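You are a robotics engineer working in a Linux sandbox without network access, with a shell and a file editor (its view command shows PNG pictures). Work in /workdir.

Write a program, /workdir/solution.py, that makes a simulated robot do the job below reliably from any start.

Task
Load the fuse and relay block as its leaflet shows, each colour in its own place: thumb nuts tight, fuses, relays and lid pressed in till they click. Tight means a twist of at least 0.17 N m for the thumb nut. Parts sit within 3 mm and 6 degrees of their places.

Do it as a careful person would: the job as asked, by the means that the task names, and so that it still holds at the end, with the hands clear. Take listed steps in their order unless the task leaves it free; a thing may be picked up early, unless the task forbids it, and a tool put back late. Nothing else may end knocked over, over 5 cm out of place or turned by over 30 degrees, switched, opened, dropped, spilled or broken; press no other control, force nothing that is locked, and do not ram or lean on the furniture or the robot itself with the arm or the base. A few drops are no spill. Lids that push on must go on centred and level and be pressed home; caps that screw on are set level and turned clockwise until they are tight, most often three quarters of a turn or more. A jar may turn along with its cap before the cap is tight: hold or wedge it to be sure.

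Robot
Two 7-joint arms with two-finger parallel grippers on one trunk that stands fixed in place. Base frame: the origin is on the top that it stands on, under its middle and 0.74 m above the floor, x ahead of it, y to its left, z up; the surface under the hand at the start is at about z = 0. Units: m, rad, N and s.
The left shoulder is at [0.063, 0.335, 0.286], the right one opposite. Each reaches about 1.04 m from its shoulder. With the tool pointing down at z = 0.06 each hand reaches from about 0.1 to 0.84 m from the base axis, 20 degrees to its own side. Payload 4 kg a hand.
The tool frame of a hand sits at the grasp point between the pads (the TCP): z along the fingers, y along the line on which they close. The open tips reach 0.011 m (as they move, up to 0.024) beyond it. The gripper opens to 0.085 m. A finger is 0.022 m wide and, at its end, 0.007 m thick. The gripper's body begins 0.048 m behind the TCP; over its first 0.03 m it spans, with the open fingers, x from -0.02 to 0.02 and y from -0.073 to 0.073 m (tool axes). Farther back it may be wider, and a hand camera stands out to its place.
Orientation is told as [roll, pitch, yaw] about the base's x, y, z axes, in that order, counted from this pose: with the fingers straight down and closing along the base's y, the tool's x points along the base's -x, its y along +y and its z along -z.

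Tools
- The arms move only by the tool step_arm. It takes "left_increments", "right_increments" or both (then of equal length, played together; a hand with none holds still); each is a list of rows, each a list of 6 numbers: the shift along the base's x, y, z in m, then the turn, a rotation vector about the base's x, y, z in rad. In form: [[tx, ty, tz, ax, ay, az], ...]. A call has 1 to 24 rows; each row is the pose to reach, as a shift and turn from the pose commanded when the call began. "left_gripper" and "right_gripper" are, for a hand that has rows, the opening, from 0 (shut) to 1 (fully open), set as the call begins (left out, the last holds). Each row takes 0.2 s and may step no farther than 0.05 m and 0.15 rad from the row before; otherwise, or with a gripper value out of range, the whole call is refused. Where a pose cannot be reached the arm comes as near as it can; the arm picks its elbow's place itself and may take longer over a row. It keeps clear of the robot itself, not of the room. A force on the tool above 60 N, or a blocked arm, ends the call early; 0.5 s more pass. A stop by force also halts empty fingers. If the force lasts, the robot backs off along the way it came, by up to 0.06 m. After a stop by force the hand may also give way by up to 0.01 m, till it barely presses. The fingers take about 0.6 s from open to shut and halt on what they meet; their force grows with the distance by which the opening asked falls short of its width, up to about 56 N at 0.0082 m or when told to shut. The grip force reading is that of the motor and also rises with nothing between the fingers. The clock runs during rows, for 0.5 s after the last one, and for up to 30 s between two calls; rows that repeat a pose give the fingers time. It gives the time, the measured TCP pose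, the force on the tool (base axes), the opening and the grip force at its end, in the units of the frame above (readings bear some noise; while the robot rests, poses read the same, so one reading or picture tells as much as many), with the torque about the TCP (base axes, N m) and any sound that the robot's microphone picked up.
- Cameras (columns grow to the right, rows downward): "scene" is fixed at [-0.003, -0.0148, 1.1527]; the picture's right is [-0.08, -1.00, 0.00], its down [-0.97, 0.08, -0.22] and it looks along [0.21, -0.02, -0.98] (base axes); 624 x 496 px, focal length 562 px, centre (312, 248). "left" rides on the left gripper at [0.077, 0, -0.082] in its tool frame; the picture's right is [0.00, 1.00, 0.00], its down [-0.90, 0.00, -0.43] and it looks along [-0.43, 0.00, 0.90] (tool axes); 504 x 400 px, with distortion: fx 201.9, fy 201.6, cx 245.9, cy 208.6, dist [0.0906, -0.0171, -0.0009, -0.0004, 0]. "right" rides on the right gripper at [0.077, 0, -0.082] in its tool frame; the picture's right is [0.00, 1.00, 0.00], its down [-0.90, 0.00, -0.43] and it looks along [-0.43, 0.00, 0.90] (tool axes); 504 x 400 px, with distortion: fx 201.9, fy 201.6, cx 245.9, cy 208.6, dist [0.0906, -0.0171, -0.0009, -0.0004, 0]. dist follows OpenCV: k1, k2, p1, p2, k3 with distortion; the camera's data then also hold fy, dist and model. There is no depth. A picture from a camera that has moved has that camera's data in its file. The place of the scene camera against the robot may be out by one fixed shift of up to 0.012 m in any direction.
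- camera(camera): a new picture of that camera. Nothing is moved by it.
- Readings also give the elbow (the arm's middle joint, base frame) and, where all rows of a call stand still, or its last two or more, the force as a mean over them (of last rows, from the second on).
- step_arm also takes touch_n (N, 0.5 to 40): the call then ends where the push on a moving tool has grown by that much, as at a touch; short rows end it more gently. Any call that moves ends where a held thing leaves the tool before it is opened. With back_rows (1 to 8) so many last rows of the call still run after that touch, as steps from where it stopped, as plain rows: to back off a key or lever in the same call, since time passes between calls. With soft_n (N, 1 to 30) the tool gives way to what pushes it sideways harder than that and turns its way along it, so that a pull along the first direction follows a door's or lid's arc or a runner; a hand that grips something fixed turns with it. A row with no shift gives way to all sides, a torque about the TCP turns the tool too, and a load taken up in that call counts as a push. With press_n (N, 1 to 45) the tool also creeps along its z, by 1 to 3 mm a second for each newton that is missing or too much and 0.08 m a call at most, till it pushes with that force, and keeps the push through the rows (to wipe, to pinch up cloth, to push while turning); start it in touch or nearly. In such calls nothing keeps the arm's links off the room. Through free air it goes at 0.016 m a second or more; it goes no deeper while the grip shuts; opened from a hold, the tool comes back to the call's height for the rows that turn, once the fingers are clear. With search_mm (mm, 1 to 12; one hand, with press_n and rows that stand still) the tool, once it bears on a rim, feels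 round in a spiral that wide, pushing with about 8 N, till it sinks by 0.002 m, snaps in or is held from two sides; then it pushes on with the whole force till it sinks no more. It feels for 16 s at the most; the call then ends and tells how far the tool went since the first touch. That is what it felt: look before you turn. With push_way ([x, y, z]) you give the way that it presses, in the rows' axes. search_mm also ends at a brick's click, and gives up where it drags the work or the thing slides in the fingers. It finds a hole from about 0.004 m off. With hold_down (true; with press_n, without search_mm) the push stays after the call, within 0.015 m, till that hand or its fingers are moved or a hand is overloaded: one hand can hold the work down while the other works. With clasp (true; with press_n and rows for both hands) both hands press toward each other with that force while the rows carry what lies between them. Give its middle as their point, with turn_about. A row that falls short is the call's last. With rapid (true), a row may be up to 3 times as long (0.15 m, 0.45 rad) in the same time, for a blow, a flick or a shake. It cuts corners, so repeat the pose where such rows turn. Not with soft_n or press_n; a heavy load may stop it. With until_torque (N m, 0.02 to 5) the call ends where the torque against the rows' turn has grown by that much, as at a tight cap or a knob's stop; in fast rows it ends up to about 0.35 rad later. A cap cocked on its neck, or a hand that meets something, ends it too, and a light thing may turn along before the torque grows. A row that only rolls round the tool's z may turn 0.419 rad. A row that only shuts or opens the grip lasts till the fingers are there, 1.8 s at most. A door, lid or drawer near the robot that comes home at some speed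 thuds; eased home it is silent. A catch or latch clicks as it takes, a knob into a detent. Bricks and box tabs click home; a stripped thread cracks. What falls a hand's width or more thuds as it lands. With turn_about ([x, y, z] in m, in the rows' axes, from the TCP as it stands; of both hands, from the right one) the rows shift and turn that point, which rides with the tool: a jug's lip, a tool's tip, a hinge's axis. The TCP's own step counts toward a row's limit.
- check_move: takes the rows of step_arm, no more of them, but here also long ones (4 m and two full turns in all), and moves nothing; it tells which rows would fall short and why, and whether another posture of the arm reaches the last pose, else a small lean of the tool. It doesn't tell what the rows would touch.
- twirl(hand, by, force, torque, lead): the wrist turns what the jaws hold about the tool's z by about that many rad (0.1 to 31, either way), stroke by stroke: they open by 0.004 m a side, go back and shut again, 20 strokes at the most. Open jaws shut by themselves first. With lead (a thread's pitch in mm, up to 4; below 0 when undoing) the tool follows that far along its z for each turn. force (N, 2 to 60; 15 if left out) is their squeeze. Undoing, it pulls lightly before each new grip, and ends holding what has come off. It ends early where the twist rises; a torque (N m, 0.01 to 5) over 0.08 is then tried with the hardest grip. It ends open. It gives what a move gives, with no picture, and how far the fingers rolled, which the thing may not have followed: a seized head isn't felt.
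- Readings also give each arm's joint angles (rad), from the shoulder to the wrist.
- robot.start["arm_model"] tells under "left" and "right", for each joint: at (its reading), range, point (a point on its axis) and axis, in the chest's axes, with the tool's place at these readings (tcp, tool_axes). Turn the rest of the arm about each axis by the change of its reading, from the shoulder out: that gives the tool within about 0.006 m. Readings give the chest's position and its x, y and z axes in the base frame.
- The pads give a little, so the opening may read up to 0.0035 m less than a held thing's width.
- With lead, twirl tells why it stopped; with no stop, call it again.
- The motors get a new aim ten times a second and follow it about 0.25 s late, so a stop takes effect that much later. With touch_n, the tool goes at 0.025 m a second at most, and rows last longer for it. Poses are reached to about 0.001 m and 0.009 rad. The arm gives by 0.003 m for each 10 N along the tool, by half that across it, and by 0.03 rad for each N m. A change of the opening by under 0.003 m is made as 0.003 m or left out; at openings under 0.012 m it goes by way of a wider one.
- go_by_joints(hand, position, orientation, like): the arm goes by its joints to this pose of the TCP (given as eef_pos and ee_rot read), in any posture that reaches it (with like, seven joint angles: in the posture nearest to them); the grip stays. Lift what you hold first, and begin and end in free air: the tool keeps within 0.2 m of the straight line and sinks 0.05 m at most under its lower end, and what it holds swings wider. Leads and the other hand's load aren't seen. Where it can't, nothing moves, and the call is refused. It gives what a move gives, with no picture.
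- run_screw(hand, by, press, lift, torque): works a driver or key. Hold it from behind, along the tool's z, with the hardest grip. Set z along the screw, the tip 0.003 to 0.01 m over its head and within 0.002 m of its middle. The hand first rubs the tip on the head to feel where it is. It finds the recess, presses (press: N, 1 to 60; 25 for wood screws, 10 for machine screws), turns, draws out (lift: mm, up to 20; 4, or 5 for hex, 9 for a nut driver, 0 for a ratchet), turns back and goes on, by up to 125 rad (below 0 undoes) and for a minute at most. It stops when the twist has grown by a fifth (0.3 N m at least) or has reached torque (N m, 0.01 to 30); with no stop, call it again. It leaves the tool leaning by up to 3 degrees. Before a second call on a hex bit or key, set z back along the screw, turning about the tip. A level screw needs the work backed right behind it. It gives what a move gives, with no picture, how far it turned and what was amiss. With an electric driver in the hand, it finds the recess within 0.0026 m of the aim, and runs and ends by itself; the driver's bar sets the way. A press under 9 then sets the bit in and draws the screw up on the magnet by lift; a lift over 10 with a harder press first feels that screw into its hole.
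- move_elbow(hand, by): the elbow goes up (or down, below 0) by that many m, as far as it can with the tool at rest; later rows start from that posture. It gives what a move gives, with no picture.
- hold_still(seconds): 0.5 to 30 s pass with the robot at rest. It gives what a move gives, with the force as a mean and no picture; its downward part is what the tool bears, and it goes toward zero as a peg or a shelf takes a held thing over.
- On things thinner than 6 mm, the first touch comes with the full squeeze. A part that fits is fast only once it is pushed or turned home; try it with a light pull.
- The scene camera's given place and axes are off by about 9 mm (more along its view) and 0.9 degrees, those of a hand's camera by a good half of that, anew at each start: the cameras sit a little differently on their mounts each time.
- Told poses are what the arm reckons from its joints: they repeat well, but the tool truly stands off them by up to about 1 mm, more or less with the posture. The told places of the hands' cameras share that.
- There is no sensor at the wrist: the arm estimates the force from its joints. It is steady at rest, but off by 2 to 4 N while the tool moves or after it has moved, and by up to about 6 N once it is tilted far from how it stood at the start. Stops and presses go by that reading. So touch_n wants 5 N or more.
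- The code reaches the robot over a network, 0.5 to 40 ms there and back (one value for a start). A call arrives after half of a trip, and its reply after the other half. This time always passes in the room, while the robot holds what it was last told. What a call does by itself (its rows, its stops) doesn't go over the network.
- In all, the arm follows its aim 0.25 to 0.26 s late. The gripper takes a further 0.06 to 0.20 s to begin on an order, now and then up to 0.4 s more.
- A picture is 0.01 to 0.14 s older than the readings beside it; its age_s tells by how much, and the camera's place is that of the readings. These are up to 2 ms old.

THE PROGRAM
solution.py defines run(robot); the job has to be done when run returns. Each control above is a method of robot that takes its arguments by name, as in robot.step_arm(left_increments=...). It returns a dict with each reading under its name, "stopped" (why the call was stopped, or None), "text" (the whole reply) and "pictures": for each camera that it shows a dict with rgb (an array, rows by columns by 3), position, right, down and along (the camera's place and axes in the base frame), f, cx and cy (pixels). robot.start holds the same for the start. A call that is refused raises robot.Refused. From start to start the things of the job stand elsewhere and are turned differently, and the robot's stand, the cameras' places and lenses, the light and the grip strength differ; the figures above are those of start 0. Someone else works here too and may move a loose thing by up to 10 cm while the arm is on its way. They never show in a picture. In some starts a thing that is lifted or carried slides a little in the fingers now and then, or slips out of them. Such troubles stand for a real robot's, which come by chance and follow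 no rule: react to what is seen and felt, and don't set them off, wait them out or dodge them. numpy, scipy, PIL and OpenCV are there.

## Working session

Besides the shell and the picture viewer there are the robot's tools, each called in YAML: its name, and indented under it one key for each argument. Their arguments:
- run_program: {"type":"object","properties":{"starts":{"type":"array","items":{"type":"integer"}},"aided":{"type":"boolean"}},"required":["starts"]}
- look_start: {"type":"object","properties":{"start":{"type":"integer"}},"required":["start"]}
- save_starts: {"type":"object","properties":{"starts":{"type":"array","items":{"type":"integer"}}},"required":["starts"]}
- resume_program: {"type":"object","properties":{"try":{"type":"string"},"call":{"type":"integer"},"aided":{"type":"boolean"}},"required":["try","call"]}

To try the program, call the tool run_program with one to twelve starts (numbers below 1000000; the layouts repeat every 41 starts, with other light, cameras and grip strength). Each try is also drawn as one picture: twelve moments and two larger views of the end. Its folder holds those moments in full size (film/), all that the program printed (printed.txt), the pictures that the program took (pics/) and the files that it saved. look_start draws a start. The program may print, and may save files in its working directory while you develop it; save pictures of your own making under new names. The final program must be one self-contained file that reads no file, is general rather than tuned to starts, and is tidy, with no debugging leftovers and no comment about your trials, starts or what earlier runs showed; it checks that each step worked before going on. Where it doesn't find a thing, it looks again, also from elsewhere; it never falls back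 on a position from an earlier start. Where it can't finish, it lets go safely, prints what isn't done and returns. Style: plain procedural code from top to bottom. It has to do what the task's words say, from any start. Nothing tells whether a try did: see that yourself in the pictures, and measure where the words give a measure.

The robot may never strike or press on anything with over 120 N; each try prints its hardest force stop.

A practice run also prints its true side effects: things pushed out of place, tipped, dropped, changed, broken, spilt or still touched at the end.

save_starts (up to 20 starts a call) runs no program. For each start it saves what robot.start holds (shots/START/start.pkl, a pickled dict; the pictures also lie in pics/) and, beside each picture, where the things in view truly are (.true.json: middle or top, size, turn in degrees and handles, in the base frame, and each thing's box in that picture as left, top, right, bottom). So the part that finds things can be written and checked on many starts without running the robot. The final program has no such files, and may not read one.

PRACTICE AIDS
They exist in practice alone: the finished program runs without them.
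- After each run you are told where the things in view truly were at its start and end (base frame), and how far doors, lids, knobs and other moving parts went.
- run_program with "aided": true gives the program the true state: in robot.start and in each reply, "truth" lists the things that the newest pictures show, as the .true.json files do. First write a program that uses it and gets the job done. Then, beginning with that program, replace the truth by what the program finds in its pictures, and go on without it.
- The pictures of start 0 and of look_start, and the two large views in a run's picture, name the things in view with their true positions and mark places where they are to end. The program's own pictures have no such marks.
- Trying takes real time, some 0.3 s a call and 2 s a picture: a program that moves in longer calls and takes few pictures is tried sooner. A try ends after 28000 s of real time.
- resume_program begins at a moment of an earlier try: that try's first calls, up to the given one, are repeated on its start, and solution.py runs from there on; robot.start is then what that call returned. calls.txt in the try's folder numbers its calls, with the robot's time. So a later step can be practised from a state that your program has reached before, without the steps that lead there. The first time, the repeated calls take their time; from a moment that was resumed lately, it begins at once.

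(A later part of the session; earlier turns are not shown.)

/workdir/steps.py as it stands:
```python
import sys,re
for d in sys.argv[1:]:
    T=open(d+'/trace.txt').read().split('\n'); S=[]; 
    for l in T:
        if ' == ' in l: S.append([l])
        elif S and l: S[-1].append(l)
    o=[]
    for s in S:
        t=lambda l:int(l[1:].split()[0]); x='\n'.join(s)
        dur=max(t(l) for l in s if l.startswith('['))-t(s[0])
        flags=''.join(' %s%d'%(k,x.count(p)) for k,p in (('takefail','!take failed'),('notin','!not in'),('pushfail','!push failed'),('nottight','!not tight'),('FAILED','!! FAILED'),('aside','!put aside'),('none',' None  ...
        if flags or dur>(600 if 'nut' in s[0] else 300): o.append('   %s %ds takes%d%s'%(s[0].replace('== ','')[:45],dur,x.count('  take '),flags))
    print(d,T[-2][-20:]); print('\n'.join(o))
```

run_program:
  starts: [79,123,124,126,129,132,138,140,141,143,150,152]
  aided: true

```text
start 79: the program ran to its end; ended at 2685 s after 1452 calls; force stops 0; side effects: none; picture: runs/041_start79/film.png
truly, at the start (base frame, m): main fuse middle [0.372, 0.354, 0.007], turned 88.0 degrees; maxi fuse middle [0.418, 0.068, 0.005], turned 24.0 degrees; maxi fuse middle [0.109, -0.174, 0.005], turned 50.0 degrees; maxi fuse middle [0.055, 0.076, 0.005], turned 67.0 degrees; maxi fuse middle [0.322, -0.26, 0.005], turned 152.0 degrees; maxi fuse middle [0.406, 0.129, 0.005], turned -177.0 degrees; maxi fuse middle [0.528, -0.117, 0.005], turned -83.0 degrees; maxi fuse middle [0.359, 0.061, 0.005], turned 145.0 degrees; maxi fuse middle [0.117, -0.261, 0.005], turned 57.0 degrees; plug-in relay middle [0.525, -0.055, 0.011], turned -90.0 degrees; plug-in relay middle [0.268, -0.228, 0.011], turned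 -2.0 degrees; plug-in relay middle [0.132, 0.121, 0.011], turned 68.0 degrees; plug-in relay middle [0.126, 0.21, 0.011], turned -22.0 degrees; plug-in relay middle [0.163, 0.055, 0.011], turned 6.0 degrees; plug-in relay middle [0.219, 0.06, 0.011], turned -137.0 degrees; thumb nut middle [0.43, 0.353, 0.013], turned 50.0 degrees
truly, at the end (base frame, m): main fuse middle [0.327, 0.262, 0.059], turned -90.0 degrees; maxi fuse middle [0.224, 0.311, 0.042], turned -90.0 degrees; maxi fuse middle [0.224, 0.283, 0.041], turned -90.0 degrees; maxi fuse middle [0.224, 0.255, 0.042], turned -90.0 degrees; maxi fuse middle [0.27, 0.283, 0.042], turned -90.0 degrees; maxi fuse middle [0.27, 0.311, 0.041], turned -90.0 degrees; maxi fuse middle [0.224, 0.227, 0.041], turned -90.0 degrees; maxi fuse middle [0.27, 0.255, 0.042], turned -90.0 degrees; maxi fuse middle [0.27, 0.227, 0.042], turned -90.0 degrees; plug-in relay middle [0.275, 0.12, 0.046], turned -90.0 degrees; plug-in relay middle [0.324, 0.17, 0.046], turned -90.0 degrees; plug-in relay middle [0.324, 0.121, 0.046], turned -90.0 degrees; plug-in relay middle [0.226, 0.171, 0.046], turned -90.0 degrees; plug-in relay middle [0.226, 0.12, 0.046], turned -90.0 degrees; plug-in relay middle [0.275, 0.17, 0.046], turned -90.0 degrees; thumb nut middle [0.327, 0.287, 0.066], turned -21.0 degrees
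Not done: grey lid

start 123: the program ran to its end; ended at 1955 s after 912 calls; force stops 0; side effects: none; picture: runs/041_start123/film.png
truly, at the start (base frame, m): main fuse middle [0.191, 0.16, 0.007], turned -92.0 degrees; maxi fuse middle [0.336, -0.247, 0.005], turned -104.0 degrees; maxi fuse middle [0.381, -0.243, 0.005], turned -26.0 degrees; maxi fuse middle [0.287, -0.231, 0.012], turned -17.0 degrees; maxi fuse middle [0.142, -0.028, 0.005], turned 160.0 degrees; maxi fuse middle [0.301, -0.565, 0.005], turned -152.0 degrees; maxi fuse middle [0.053, -0.45, 0.005], turned -35.0 degrees; maxi fuse middle [0.417, -0.147, 0.005], turned 164.0 degrees; maxi fuse middle [0.432, -0.214, 0.005], turned 139.0 degrees; plug-in relay middle [0.162, -0.214, 0.011], turned -172.0 degrees; plug-in relay middle [0.215, -0.24, 0.011], turned 1.0 degrees; plug-in relay middle [0.429, -0.084, 0.011], turned -87.0 degrees; plug-in relay middle [0.144, -0.127, 0.011], turned 146.0 degrees; plug-in relay middle [0.212, -0.601, 0.011], turned -110.0 degrees; plug-in relay middle [0.096, -0.218, 0.011], turned -91.0 degrees; thumb nut middle [0.105, 0.031, 0.013], turned 159.0 degrees
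truly, at the end (base frame, m): main fuse middle [0.326, -0.039, 0.059], turned 90.0 degrees; maxi fuse middle [0.224, 0.011, 0.042], turned 90.0 degrees; maxi fuse middle [0.224, -0.017, 0.041], turned -90.0 degrees; maxi fuse middle [0.224, -0.045, 0.042], turned 90.0 degrees; maxi fuse middle [0.27, -0.017, 0.042], turned 90.0 degrees; maxi fuse middle [0.27, 0.011, 0.041], turned 90.0 degrees; maxi fuse middle [0.224, -0.073, 0.042], turned 90.0 degrees; maxi fuse middle [0.27, -0.045, 0.042], turned 90.0 degrees; maxi fuse middle [0.27, -0.073, 0.041], turned 90.0 degrees; plug-in relay middle [0.226, -0.13, 0.046], turned -90.0 degrees; plug-in relay middle [0.324, -0.13, 0.046], turned -90.0 degrees; plug-in relay middle [0.324, -0.18, 0.046], turned -90.0 degrees; plug-in relay middle [0.275, -0.18, 0.046], turned -90.0 degrees; plug-in relay middle [0.226, -0.18, 0.046], turned -90.0 degrees; plug-in relay middle [0.275, -0.13, 0.046], turned -90.0 degrees; thumb nut middle [0.327, -0.064, 0.066], turned 81.0 degrees
The block is loaded and its lid is on.

start 124: the program ran to its end; ended at 1735 s after 796 calls; force stops 0; side effects: none; picture: runs/041_start124/film.png
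truly, at the start (base frame, m): main fuse middle [0.149, 0.383, 0.007], turned 170.0 degrees; maxi fuse middle [0.373, -0.432, 0.005], turned 92.0 degrees; maxi fuse middle [0.461, -0.119, 0.005], turned 20.0 degrees; maxi fuse middle [0.16, -0.089, 0.005], turned 176.0 degrees; maxi fuse middle [0.56, -0.358, 0.005], turned 158.0 degrees; maxi fuse middle [0.474, -0.181, 0.005], turned 103.0 degrees; maxi fuse middle [0.189, -0.294, 0.005], turned 155.0 degrees; maxi fuse middle [0.179, -0.151, 0.005], turned -10.0 degrees; plug-in relay middle [0.434, -0.523, 0.011], turned 153.0 degrees; plug-in relay middle [0.481, -0.038, 0.011], turned 102.0 degrees; plug-in relay middle [0.362, -0.187, 0.011], turned 45.0 degrees; plug-in relay middle [0.235, -0.487, 0.011], turned 7.0 degrees; plug-in relay middle [0.583, -0.291, 0.011], turned 72.0 degrees; thumb nut middle [0.218, 0.091, 0.013], turned -155.0 degrees; thumb nut middle [0.214, 0.18, 0.013], turned 31.0 degrees; fuse block lid middle [0.391, 0.236, 0.036], turned -92.0 degrees
truly, at the end (base frame, m): main fuse middle [0.377, 0.012, 0.059], turned 90.0 degrees; maxi fuse middle [0.32, 0.005, 0.042], turned 90.0 degrees; maxi fuse middle [0.274, 0.033, 0.042], turned -90.0 degrees; maxi fuse middle [0.274, 0.005, 0.041], turned -90.0 degrees; maxi fuse middle [0.274, -0.023, 0.042], turned 90.0 degrees; maxi fuse middle [0.32, 0.061, 0.042], turned -90.0 degrees; maxi fuse middle [0.32, 0.033, 0.042], turned -90.0 degrees; maxi fuse middle [0.274, 0.061, 0.041], turned 90.0 degrees; maxi fuse middle [0.32, -0.023, 0.042], turned 90.0 degrees; plug-in relay middle [0.325, -0.13, 0.046], turned -90.0 degrees; plug-in relay middle [0.374, -0.13, 0.046], turned -90.0 degrees; plug-in relay middle [0.374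, -0.08, 0.046], turned -90.0 degrees; plug-in relay middle [0.325, -0.08, 0.046], turned -90.0 degrees; thumb nut middle [0.377, 0.037, 0.066], turned 52.0 degrees; thumb nut middle [0.377, -0.014, 0.066], turned -49.0 degrees; fuse block lid middle [0.325, -0.04, 0.073], turned -90.0 degrees
The block is loaded and its lid is on.

start 126: the program ran to its end; ended at 1780 s after 816 calls; force stops 0; side effects: none; picture: runs/041_start126/film.png
truly, at the start (base frame, m): main fuse middle [0.261, 0.543, 0.007], turned -28.0 degrees; maxi fuse middle [0.468, 0.053, 0.005], turned -8.0 degrees; maxi fuse middle [0.097, 0.048, 0.005], turned -102.0 degrees; maxi fuse middle [0.431, 0.164, 0.005], turned 11.0 degrees; maxi fuse middle [0.306, -0.34, 0.005], turned 22.0 degrees; maxi fuse middle [0.356, -0.273, 0.005], turned -132.0 degrees; maxi fuse middle [0.175, 0.247, 0.005], turned 7.0 degrees; maxi fuse middle [0.6, -0.11, 0.005], turned -87.0 degrees; plug-in relay middle [0.491, -0.332, 0.011], turned -15.0 degrees; plug-in relay middle [0.62, -0.162, 0.011], turned -86.0 degrees; plug-in relay middle [0.2, 0.048, 0.011], turned 7.0 degrees; plug-in relay middle [0.497, -0.26, 0.011], turned 98.0 degrees; plug-in relay middle [0.118, -0.082, 0.011], turned 174.0 degrees; thumb nut middle [0.183, 0.386, 0.013], turned 50.0 degrees; fuse block lid middle [0.443, 0.512, 0.036], turned -91.0 degrees; relay board middle [0.445, -0.14, 0.008], turned -90.0 degrees
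truly, at the end (base frame, m): main fuse middle [0.377, 0.211, 0.059], turned 90.0 degrees; maxi fuse middle [0.274, 0.261, 0.041], turned -90.0 degrees; maxi fuse middle [0.32, 0.261, 0.042], turned -90.0 degrees; maxi fuse middle [0.274, 0.205, 0.041], turned -90.0 degrees; maxi fuse middle [0.32, 0.233, 0.042], turned -90.0 degrees; maxi fuse middle [0.274, 0.233, 0.042], turned -90.0 degrees; maxi fuse middle [0.32, 0.205, 0.042], turned -90.0 degrees; maxi fuse middle [0.32, 0.177, 0.042], turned -90.0 degrees; plug-in relay middle [0.374, 0.12, 0.046], turned -90.0 degrees; plug-in relay middle [0.325, 0.12, 0.046], turned -90.0 degrees; plug-in relay middle [0.374, 0.07, 0.047], turned -90.0 degrees; thumb nut middle [0.377, 0.236, 0.066], turned 46.0 degrees; thumb nut middle [0.377, 0.186, 0.066], turned -144.0 degrees; fuse block lid middle [0.325, 0.16, 0.072], turned -90.0 degrees
The block is loaded and its lid is on.

start 129: the program ran to its end; ended at 1779 s after 833 calls; force stops 0; side effects: none; picture: runs/041_start129/film.png
truly, at the start (base frame, m): main fuse middle [0.38, 0.232, 0.007], turned -75.0 degrees; maxi fuse middle [0.186, -0.209, 0.005], turned 146.0 degrees; maxi fuse middle [0.482, -0.431, 0.005], turned 16.0 degrees; maxi fuse middle [0.164, -0.375, 0.005], turned -83.0 degrees; maxi fuse middle [0.189, -0.128, 0.005], turned -140.0 degrees; maxi fuse middle [0.434, -0.162, 0.005], turned 153.0 degrees; maxi fuse middle [0.126, -0.271, 0.005], turned -110.0 degrees; maxi fuse middle [0.444, 0.011, 0.005], turned -96.0 degrees; maxi fuse middle [0.391, -0.476, 0.005], turned -50.0 degrees; plug-in relay middle [0.178, -0.03, 0.011], turned 126.0 degrees; plug-in relay middle [0.576, -0.382, 0.011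], turned 152.0 degrees; plug-in relay middle [0.375, -0.128, 0.011], turned -81.0 degrees; plug-in relay middle [0.577, -0.233, 0.011], turned -19.0 degrees; plug-in relay middle [0.615, -0.297, 0.011], turned 91.0 degrees; plug-in relay middle [0.456, -0.097, 0.011], turned 24.0 degrees; thumb nut middle [0.233, 0.24, 0.013], turned 178.0 degrees
truly, at the end (base frame, m): main fuse middle [0.378, 0.061, 0.059], turned -90.0 degrees; maxi fuse middle [0.274, 0.111, 0.042], turned -90.0 degrees; maxi fuse middle [0.32, 0.111, 0.042], turned -90.0 degrees; maxi fuse middle [0.32, 0.027, 0.042], turned 90.0 degrees; maxi fuse middle [0.274, 0.027, 0.042], turned -90.0 degrees; maxi fuse middle [0.274, 0.083, 0.042], turned 90.0 degrees; maxi fuse middle [0.32, 0.083, 0.041], turned -90.0 degrees; maxi fuse middle [0.32, 0.055, 0.041], turned 90.0 degrees; maxi fuse middle [0.274, 0.055, 0.042], turned 90.0 degrees; plug-in relay middle [0.276, -0.03, 0.046], turned -90.0 degrees; plug-in relay middle [0.276, -0.079, 0.046], turned -90.0 degrees; plug-in relay middle [0.325, -0.029, 0.046], turned -90.0 degrees; plug-in relay middle [0.325, -0.079, 0.046], turned -90.0 degrees; plug-in relay middle [0.374, -0.03, 0.046], turned -90.0 degrees; plug-in relay middle [0.374, -0.08, 0.046], turned -90.0 degrees; thumb nut middle [0.377, 0.036, 0.066], turned -71.0 degrees
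The block is loaded and its lid is on.

start 132: the program ran to its end; ended at 1902 s after 884 calls; force stops 0; side effects: none; picture: runs/041_start132/film.png
truly, at the start (base frame, m): main fuse middle [0.153, 0.197, 0.007], turned -95.0 degrees; maxi fuse middle [0.325, -0.289, 0.005], turned -4.0 degrees; maxi fuse middle [0.47, 0.004, 0.005], turned 114.0 degrees; maxi fuse middle [0.098, 0.051, 0.005], turned -84.0 degrees; maxi fuse middle [0.453, 0.171, 0.005], turned -131.0 degrees; maxi fuse middle [0.221, -0.023, 0.005], turned 132.0 degrees; maxi fuse middle [0.195, -0.096, 0.005], turned 26.0 degrees; maxi fuse middle [0.166, 0.083, 0.005], turned 129.0 degrees; maxi fuse middle [0.16, -0.042, 0.005], turned -166.0 degrees; plug-in relay middle [0.101, 0.157, 0.011], turned 7.0 degrees; plug-in relay middle [0.142, -0.25, 0.011], turned 158.0 degrees; plug-in relay middle [0.403, 0.004, 0.011], turned -167.0 degrees; plug-in relay middle [0.64, -0.133, 0.011], turned -85.0 degrees; plug-in relay middle [0.236, -0.307, 0.011], turned 176.0 degrees; plug-in relay middle [0.567, -0.14, 0.011], turned -173.0 degrees; thumb nut middle [0.168, 0.276, 0.013], turned 8.0 degrees
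truly, at the end (base frame, m): main fuse middle [0.377, 0.21, 0.059], turned -91.0 degrees; maxi fuse middle [0.274, 0.261, 0.042], turned -90.0 degrees; maxi fuse middle [0.274, 0.233, 0.042], turned -90.0 degrees; maxi fuse middle [0.32, 0.233, 0.042], turned -90.0 degrees; maxi fuse middle [0.32, 0.261, 0.041], turned -90.0 degrees; maxi fuse middle [0.274, 0.177, 0.042], turned -90.0 degrees; maxi fuse middle [0.32, 0.205, 0.041], turned -90.0 degrees; maxi fuse middle [0.274, 0.205, 0.042], turned -90.0 degrees; plug-in relay middle [0.276, 0.12, 0.046], turned -90.0 degrees; plug-in relay middle [0.374, 0.12, 0.046], turned -90.0 degrees; plug-in relay middle [0.374, 0.07, 0.046], turned 90.0 degrees; plug-in relay middle [0.325, 0.07, 0.046], turned -90.0 degrees; plug-in relay middle [0.276, 0.07, 0.046], turned -90.0 degrees; plug-in relay middle [0.325, 0.12, 0.047], turned -90.0 degrees; thumb nut middle [0.377, 0.186, 0.066], turned 148.0 degrees; thumb nut middle [0.377, 0.236, 0.066], turned 177.0 degrees
The block is loaded and its lid is on.

start 138: the program ran to its end; ended at 1679 s after 769 calls; force stops 0; side effects: none; picture: runs/041_start138/film.png
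truly, at the start (base frame, m): main fuse middle [0.16, 0.396, 0.007], turned -27.0 degrees; maxi fuse middle [0.117, 0.073, 0.005], turned 116.0 degrees; maxi fuse middle [0.453, 0.049, 0.005], turned 88.0 degrees; maxi fuse middle [0.165, -0.041, 0.005], turned -118.0 degrees; maxi fuse middle [0.456, -0.011, 0.005], turned 7.0 degrees; maxi fuse middle [0.189, -0.273, 0.005], turned 105.0 degrees; maxi fuse middle [0.178, -0.192, 0.005], turned -51.0 degrees; plug-in relay middle [0.473, -0.306, 0.011], turned 118.0 degrees; plug-in relay middle [0.594, -0.136, 0.011], turned 87.0 degrees; plug-in relay middle [0.417, -0.285, 0.011], turned -95.0 degrees; plug-in relay middle [0.462, 0.176, 0.011], turned 80.0 degrees; plug-in relay middle [0.251, -0.325, 0.011], turned 170.0 degrees; plug-in relay middle [0.527, -0.141, 0.011], turned 130.0 degrees; thumb nut middle [0.455, 0.256, 0.013], turned -27.0 degrees; thumb nut middle [0.131, 0.566, 0.013], turned -97.0 degrees; fuse block lid middle [0.38, 0.503, 0.036], turned 91.0 degrees
truly, at the end (base frame, m): main fuse middle [0.377, 0.212, 0.059], turned -90.0 degrees; maxi fuse middle [0.32, 0.205, 0.041], turned -90.0 degrees; maxi fuse middle [0.32, 0.261, 0.042], turned -90.0 degrees; maxi fuse middle [0.32, 0.233, 0.042], turned -90.0 degrees; maxi fuse middle [0.274, 0.233, 0.041], turned -90.0 degrees; maxi fuse middle [0.274, 0.261, 0.042], turned -90.0 degrees; plug-in relay middle [0.325, 0.07, 0.046], turned -90.0 degrees; plug-in relay middle [0.374, 0.12, 0.046], turned -90.0 degrees; plug-in relay middle [0.374, 0.07, 0.046], turned -90.0 degrees; thumb nut middle [0.377, 0.237, 0.066], turned -141.0 degrees; thumb nut middle [0.377, 0.186, 0.066], turned 119.0 degrees; fuse block lid middle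 [0.325, 0.16, 0.072], turned 90.0 degrees
The block is loaded and its lid is on.

start 140: the program ran to its end; ended at 1663 s after 769 calls; force stops 0; side effects: none; picture: runs/041_start140/film.png
truly, at the start (base frame, m): main fuse middle [0.364, 0.264, 0.007], turned 130.0 degrees; maxi fuse middle [0.101, -0.247, 0.005], turned -145.0 degrees; maxi fuse middle [0.18, 0.071, 0.005], turned 159.0 degrees; maxi fuse middle [0.19, -0.099, 0.005], turned -42.0 degrees; maxi fuse middle [0.445, -0.062, 0.005], turned 0.0 degrees; maxi fuse middle [0.219, -0.005, 0.005], turned 176.0 degrees; maxi fuse middle [0.169, -0.3, 0.005], turned 141.0 degrees; maxi fuse middle [0.327, -0.086, 0.01], turned -86.0 degrees; maxi fuse middle [0.454, 0.006, 0.005], turned -54.0 degrees; plug-in relay middle [0.454, 0.067, 0.011], turned -9.0 degrees; plug-in relay middle [0.617, -0.267, 0.011], turned 41.0 degrees; plug-in relay middle [0.149, -0.029, 0.011], turned 176.0 degrees; plug-in relay middle [0.391, -0.381, 0.011], turned -158.0 degrees; plug-in relay middle [0.375, -0.105, 0.011], turned -66.0 degrees; plug-in relay middle [0.53, -0.21, 0.011], turned -148.0 degrees; thumb nut middle [0.072, 0.239, 0.013], turned -176.0 degrees
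truly, at the end (base frame, m): main fuse middle [0.377, 0.111, 0.059], turned -89.0 degrees; maxi fuse middle [0.32, 0.105, 0.042], turned -90.0 degrees; maxi fuse middle [0.32, 0.161, 0.042], turned -90.0 degrees; maxi fuse middle [0.274, 0.105, 0.041], turned -90.0 degrees; maxi fuse middle [0.274, 0.077, 0.041], turned -90.0 degrees; maxi fuse middle [0.274, 0.133, 0.042], turned -90.0 degrees; maxi fuse middle [0.32, 0.133, 0.042], turned -90.0 degrees; maxi fuse middle [0.274, 0.161, 0.042], turned -90.0 degrees; maxi fuse middle [0.32, 0.077, 0.042], turned -90.0 degrees; plug-in relay middle [0.276, 0.02, 0.046], turned -90.0 degrees; plug-in relay middle [0.276, -0.03, 0.046], turned -90.0 degrees; plug-in relay middle [0.374, -0.03, 0.046], turned 90.0 degrees; plug-in relay middle [0.325, -0.03, 0.046], turned -90.0 degrees; plug-in relay middle [0.374, 0.02, 0.047], turned 90.0 degrees; plug-in relay middle [0.325, 0.02, 0.046], turned -90.0 degrees; thumb nut middle [0.377, 0.086, 0.066], turned -86.0 degrees
The block is loaded and its lid is on.

start 141: the program ran to its end; ended at 2153 s after 845 calls; force stops 0; side effects: none; picture: runs/041_start141/film.png
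truly, at the start (base frame, m): main fuse middle [0.395, 0.239, 0.007], turned -2.0 degrees; maxi fuse middle [0.306, -0.454, 0.005], turned -19.0 degrees; maxi fuse middle [0.305, -0.132, 0.006], turned -165.0 degrees; maxi fuse middle [0.493, -0.167, 0.005], turned -170.0 degrees; maxi fuse middle [0.463, -0.005, 0.005], turned -28.0 degrees; maxi fuse middle [0.547, -0.35, 0.005], turned 155.0 degrees; maxi fuse middle [0.196, -0.003, 0.005], turned 118.0 degrees; maxi fuse middle [0.441, -0.119, 0.005], turned 95.0 degrees; maxi fuse middle [0.193, -0.387, 0.005], turned -65.0 degrees; plug-in relay middle [0.467, 0.074, 0.011], turned -29.0 degrees; plug-in relay middle [0.463, -0.072, 0.011], turned 62.0 degrees; plug-in relay middle [0.356, -0.135, 0.013], turned -108.0 degrees; plug-in relay middle [0.093, -0.234, 0.011], turned -48.0 degrees; plug-in relay middle [0.616, -0.286, 0.011], turned -161.0 degrees; plug-in relay middle [0.435, -0.173, 0.011], turned -33.0 degrees; thumb nut middle [0.187, 0.376, 0.013], turned -110.0 degrees
truly, at the end (base frame, m): main fuse middle [0.377, 0.062, 0.059], turned -90.0 degrees; maxi fuse middle [0.274, 0.111, 0.042], turned -90.0 degrees; maxi fuse middle [0.305, -0.132, 0.006], turned -165.0 degrees; maxi fuse middle [0.32, 0.027, 0.042], turned 90.0 degrees; maxi fuse middle [0.32, 0.083, 0.041], turned 90.0 degrees; maxi fuse middle [0.32, 0.111, 0.042], turned -90.0 degrees; maxi fuse middle [0.196, -0.003, 0.005], turned 118.0 degrees; maxi fuse middle [0.32, 0.055, 0.042], turned -90.0 degrees; maxi fuse middle [0.193, -0.387, 0.005], turned -65.0 degrees; plug-in relay middle [0.467, 0.074, 0.011], turned -29.0 degrees; plug-in relay middle [0.463, -0.072, 0.011], turned 62.0 degrees; plug-in relay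 middle [0.356, -0.135, 0.013], turned -108.0 degrees; plug-in relay middle [0.093, -0.234, 0.011], turned -48.0 degrees; plug-in relay middle [0.616, -0.286, 0.011], turned -161.0 degrees; plug-in relay middle [0.435, -0.173, 0.011], turned -33.0 degrees; thumb nut middle [0.377, 0.036, 0.066], turned 42.0 degrees
Not done: green fuse, yellow fuse, blue fuse, black relay, purple relay, purple relay, teal relay, teal relay, black relay, grey lid

start 143: the program ran to its end; ended at 1890 s after 885 calls; force stops 0; side effects: none; picture: runs/041_start143/film.png
truly, at the start (base frame, m): main fuse middle [0.203, 0.382, 0.007], turned -101.0 degrees; maxi fuse middle [0.374, -0.183, 0.007], turned 0.0 degrees; maxi fuse middle [0.556, -0.105, 0.005], turned 79.0 degrees; maxi fuse middle [0.211, -0.132, 0.005], turned -175.0 degrees; maxi fuse middle [0.478, 0.182, 0.005], turned 141.0 degrees; maxi fuse middle [0.687, -0.117, 0.005], turned -40.0 degrees; maxi fuse middle [0.187, -0.219, 0.005], turned 35.0 degrees; maxi fuse middle [0.131, 0.135, 0.005], turned 11.0 degrees; maxi fuse middle [0.148, -0.099, 0.005], turned 130.0 degrees; plug-in relay middle [0.171, 0.004, 0.011], turned 125.0 degrees; plug-in relay middle [0.11, -0.162, 0.011], turned 140.0 degrees; plug-in relay middle [0.456, -0.273, 0.011], turned 39.0 degrees; plug-in relay middle [0.41, 0.02, 0.011], turned 21.0 degrees; plug-in relay middle [0.23, -0.287, 0.011], turned -145.0 degrees; plug-in relay middle [0.327, 0.004, 0.015], turned -113.0 degrees; thumb nut middle [0.221, 0.463, 0.013], turned -39.0 degrees
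truly, at the end (base frame, m): main fuse middle [0.377, 0.212, 0.059], turned 90.0 degrees; maxi fuse middle [0.274, 0.261, 0.042], turned 90.0 degrees; maxi fuse middle [0.274, 0.233, 0.042], turned -90.0 degrees; maxi fuse middle [0.274, 0.205, 0.042], turned -90.0 degrees; maxi fuse middle [0.32, 0.233, 0.041], turned -90.0 degrees; maxi fuse middle [0.32, 0.261, 0.041], turned -90.0 degrees; maxi fuse middle [0.274, 0.177, 0.041], turned -90.0 degrees; maxi fuse middle [0.32, 0.205, 0.041], turned -90.0 degrees; maxi fuse middle [0.32, 0.177, 0.042], turned -90.0 degrees; plug-in relay middle [0.325, 0.07, 0.046], turned -90.0 degrees; plug-in relay middle [0.374, 0.12, 0.046], turned -90.0 degrees; plug-in relay middle [0.374, 0.07, 0.046], turned -90.0 degrees; plug-in relay middle [0.276, 0.12, 0.046], turned -90.0 degrees; plug-in relay middle [0.276, 0.07, 0.046], turned -90.0 degrees; plug-in relay middle [0.325, 0.12, 0.046], turned -90.0 degrees; thumb nut middle [0.377, 0.236, 0.066], turned 13.0 degrees
The block is loaded and its lid is on.

start 150: the program ran to its end; ended at 1924 s after 908 calls; force stops 0; side effects: none; picture: runs/041_start150/film.png
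truly, at the start (base frame, m): main fuse middle [0.183, 0.387, 0.007], turned 53.0 degrees; maxi fuse middle [0.23, -0.445, 0.005], turned -59.0 degrees; maxi fuse middle [0.519, -0.507, 0.005], turned 71.0 degrees; maxi fuse middle [0.179, 0.036, 0.005], turned -76.0 degrees; maxi fuse middle [0.164, -0.452, 0.005], turned 80.0 degrees; maxi fuse middle [0.421, -0.511, 0.005], turned -27.0 degrees; maxi fuse middle [0.551, -0.405, 0.005], turned 7.0 degrees; maxi fuse middle [0.138, -0.394, 0.005], turned -74.0 degrees; maxi fuse middle [0.12, -0.217, 0.005], turned -42.0 degrees; plug-in relay middle [0.612, -0.299, 0.011], turned -32.0 degrees; plug-in relay middle [0.216, -0.098, 0.011], turned 47.0 degrees; plug-in relay middle [0.183, -0.193, 0.011], turned 168.0 degrees; plug-in relay middle [0.152, -0.126, 0.011], turned 91.0 degrees; plug-in relay middle [0.352, -0.512, 0.011], turned 60.0 degrees; plug-in relay middle [0.462, -0.17, 0.011], turned -82.0 degrees; thumb nut middle [0.242, 0.263, 0.013], turned -9.0 degrees
truly, at the end (base frame, m): main fuse middle [0.377, 0.01, 0.059], turned 90.0 degrees; maxi fuse middle [0.32, 0.005, 0.041], turned 90.0 degrees; maxi fuse middle [0.32, 0.061, 0.042], turned 90.0 degrees; maxi fuse middle [0.274, 0.005, 0.042], turned -90.0 degrees; maxi fuse middle [0.32, 0.033, 0.042], turned -90.0 degrees; maxi fuse middle [0.274, 0.033, 0.042], turned -90.0 degrees; maxi fuse middle [0.274, -0.023, 0.042], turned 90.0 degrees; maxi fuse middle [0.274, 0.061, 0.042], turned -90.0 degrees; maxi fuse middle [0.32, -0.023, 0.042], turned 90.0 degrees; plug-in relay middle [0.325, -0.13, 0.046], turned -90.0 degrees; plug-in relay middle [0.276, -0.13, 0.047], turned -90.0 degrees; plug-in relay middle [0.374, -0.13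, 0.046], turned 90.0 degrees; plug-in relay middle [0.276, -0.08, 0.046], turned -90.0 degrees; plug-in relay middle [0.374, -0.08, 0.046], turned -90.0 degrees; plug-in relay middle [0.325, -0.08, 0.046], turned -90.0 degrees; thumb nut middle [0.377, 0.037, 0.066], turned -49.0 degrees
The block is loaded and its lid is on.

start 152: the program ran to its end; ended at 1823 s after 837 calls; force stops 0; side effects: none; picture: runs/041_start152/film.png
truly, at the start (base frame, m): main fuse middle [0.193, 0.242, 0.007], turned 178.0 degrees; maxi fuse middle [0.554, -0.234, 0.005], turned -129.0 degrees; maxi fuse middle [0.268, -0.086, 0.005], turned -132.0 degrees; maxi fuse middle [0.45, -0.048, 0.005], turned 147.0 degrees; maxi fuse middle [0.194, 0.103, 0.005], turned 163.0 degrees; maxi fuse middle [0.196, -0.03, 0.005], turned 11.0 degrees; maxi fuse middle [0.174, -0.103, 0.005], turned 147.0 degrees; maxi fuse middle [0.05, -0.134, 0.005], turned 8.0 degrees; maxi fuse middle [0.112, 0.034, 0.005], turned 110.0 degrees; plug-in relay middle [0.381, -0.099, 0.011], turned -72.0 degrees; plug-in relay middle [0.431, 0.036, 0.011], turned 178.0 degrees; plug-in relay middle [0.393, -0.443, 0.011], turned 124.0 degrees; plug-in relay middle [0.53, -0.373, 0.011], turned 12.0 degrees; plug-in relay middle [0.447, -0.112, 0.011], turned -72.0 degrees; plug-in relay middle [0.209, -0.397, 0.011], turned 117.0 degrees; thumb nut middle [0.089, 0.104, 0.013], turned -1.0 degrees
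truly, at the end (base frame, m): main fuse middle [0.378, 0.111, 0.059], turned -90.0 degrees; maxi fuse middle [0.32, 0.105, 0.042], turned -90.0 degrees; maxi fuse middle [0.274, 0.133, 0.042], turned -90.0 degrees; maxi fuse middle [0.274, 0.105, 0.041], turned -90.0 degrees; maxi fuse middle [0.32, 0.133, 0.042], turned -90.0 degrees; maxi fuse middle [0.32, 0.161, 0.042], turned -90.0 degrees; maxi fuse middle [0.274, 0.077, 0.041], turned -90.0 degrees; maxi fuse middle [0.274, 0.161, 0.042], turned -90.0 degrees; maxi fuse middle [0.32, 0.077, 0.042], turned -90.0 degrees; plug-in relay middle [0.276, 0.02, 0.046], turned -90.0 degrees; plug-in relay middle [0.276, -0.03, 0.047], turned -90.0 degrees; plug-in relay middle [0.374, -0.03, 0.046], turned 90.0 degrees; plug-in relay middle [0.325, -0.03, 0.046], turned -90.0 degrees; plug-in relay middle [0.374, 0.02, 0.046], turned -90.0 degrees; plug-in relay middle [0.325, 0.02, 0.046], turned -90.0 degrees; thumb nut middle [0.377, 0.136, 0.066], turned -155.0 degrees
The block is loaded and its lid is on.
```

```bash
cd /workdir && ls && ls src && wc -l src/*.py && python3 steps.py runs/041_start79 runs/041_start141 2>&1 | tail -40
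```

```text
__pycache__
an.sh
build.sh
cols.npy
conf.py
corr0_right.npy
crop.py
ds.py
ed.py
hs.py
ins.py
lg.py
lid.sh
m2.py
mkset.py
mont.py
moved.py
mv.py
off.py
p1.py
p2.py
p3.py
p4.py
p5.py
p6.py
p7.py
p8.py
pics
res.sh
runs
seg.sh
sets
shots
slips.py
solution.py
src
start0
steps.py
t1.py
t10.py
t11.py
t12.py
t13.py
t14.py
t15.py
t16.py
t17.py
t18.py
t19.py
t2.py
t20.py
t21.py
t22.py
t23.py
t24.py
t25.py
t26.py
t27.py
t28.py
t29.py
t3.py
t30.py
t31.py
t32.py
t33.py
t34.py
t35.py
t36.py
t37.py
t38.py
t39.py
t4.py
t40.py
t41.py
t42.py
t43.py
t44.py
t45.py
t46.py
t47.py
t48.py
t49.py
t5.py
t50.py
t51.py
t52.py
t53.py
t54.py
t55.py
t56.py
t57.py
t58.py
t59.py
t6.py
t60.py
t61.py
t62.py
t63.py
t64.py
t65.py
t66.py
t7.py
t8.py
t9.py
takes.py
v
vis.py
w.py
zz.py
00_head.py
10_geometry.py
20_clearance.py
30_motion.py
40_camera.py
45_block.py
50_shapes.py
55_fit.py
60_leaflet.py
65_grips.py
70_handling.py
80_fitting.py
90_run.py
x_base.py
x_drop.py
x_e10.py
x_e11.py
x_e12.py
x_e13.py
x_e2.py
x_e3.py
x_e4.py
x_e5.py
x_e6.py
x_e7.py
x_e8.py
x_e9.py
x_h.py
x_lid.py
x_log.py
x_res.py
x_run.py
x_stock.py
   117 src/00_head.py
    81 src/10_geometry.py
   119 src/20_clearance.py
   193 src/30_motion.py
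   144 src/40_camera.py
   154 src/45_block.py
    96 src/50_shapes.py
   281 src/55_fit.py
    72 src/60_leaflet.py
   237 src/65_grips.py
   230 src/70_handling.py
   165 src/80_fitting.py
    90 src/90_run.py
    37 src/x_base.py
    20 src/x_drop.py
    16 src/x_e10.py
     6 src/x_e11.py
    17 src/x_e12.py
    13 src/x_e13.py
    35 src/x_e2.py
    23 src/x_e3.py
    19 src/x_e4.py
    50 src/x_e5.py
    18 src/x_e6.py
    45 src/x_e7.py
    15 src/x_e8.py
    15 src/x_e9.py
    41 src/x_h.py
    20 src/x_lid.py
    90 src/x_log.py
    14 src/x_res.py
    12 src/x_run.py
     1 src/x_stock.py
  2486 total
runs/041_start79  c1452] cpu 112.9592
   [1860 c828] grey lid [0.0, 0.0] 825s takes40 takefail2 FAILED1
runs/041_start141 3 c845] cpu 583.6969
   [1116 c444] green fuse [-51.0, 73.0] 1037s takes0 FAILED1
```

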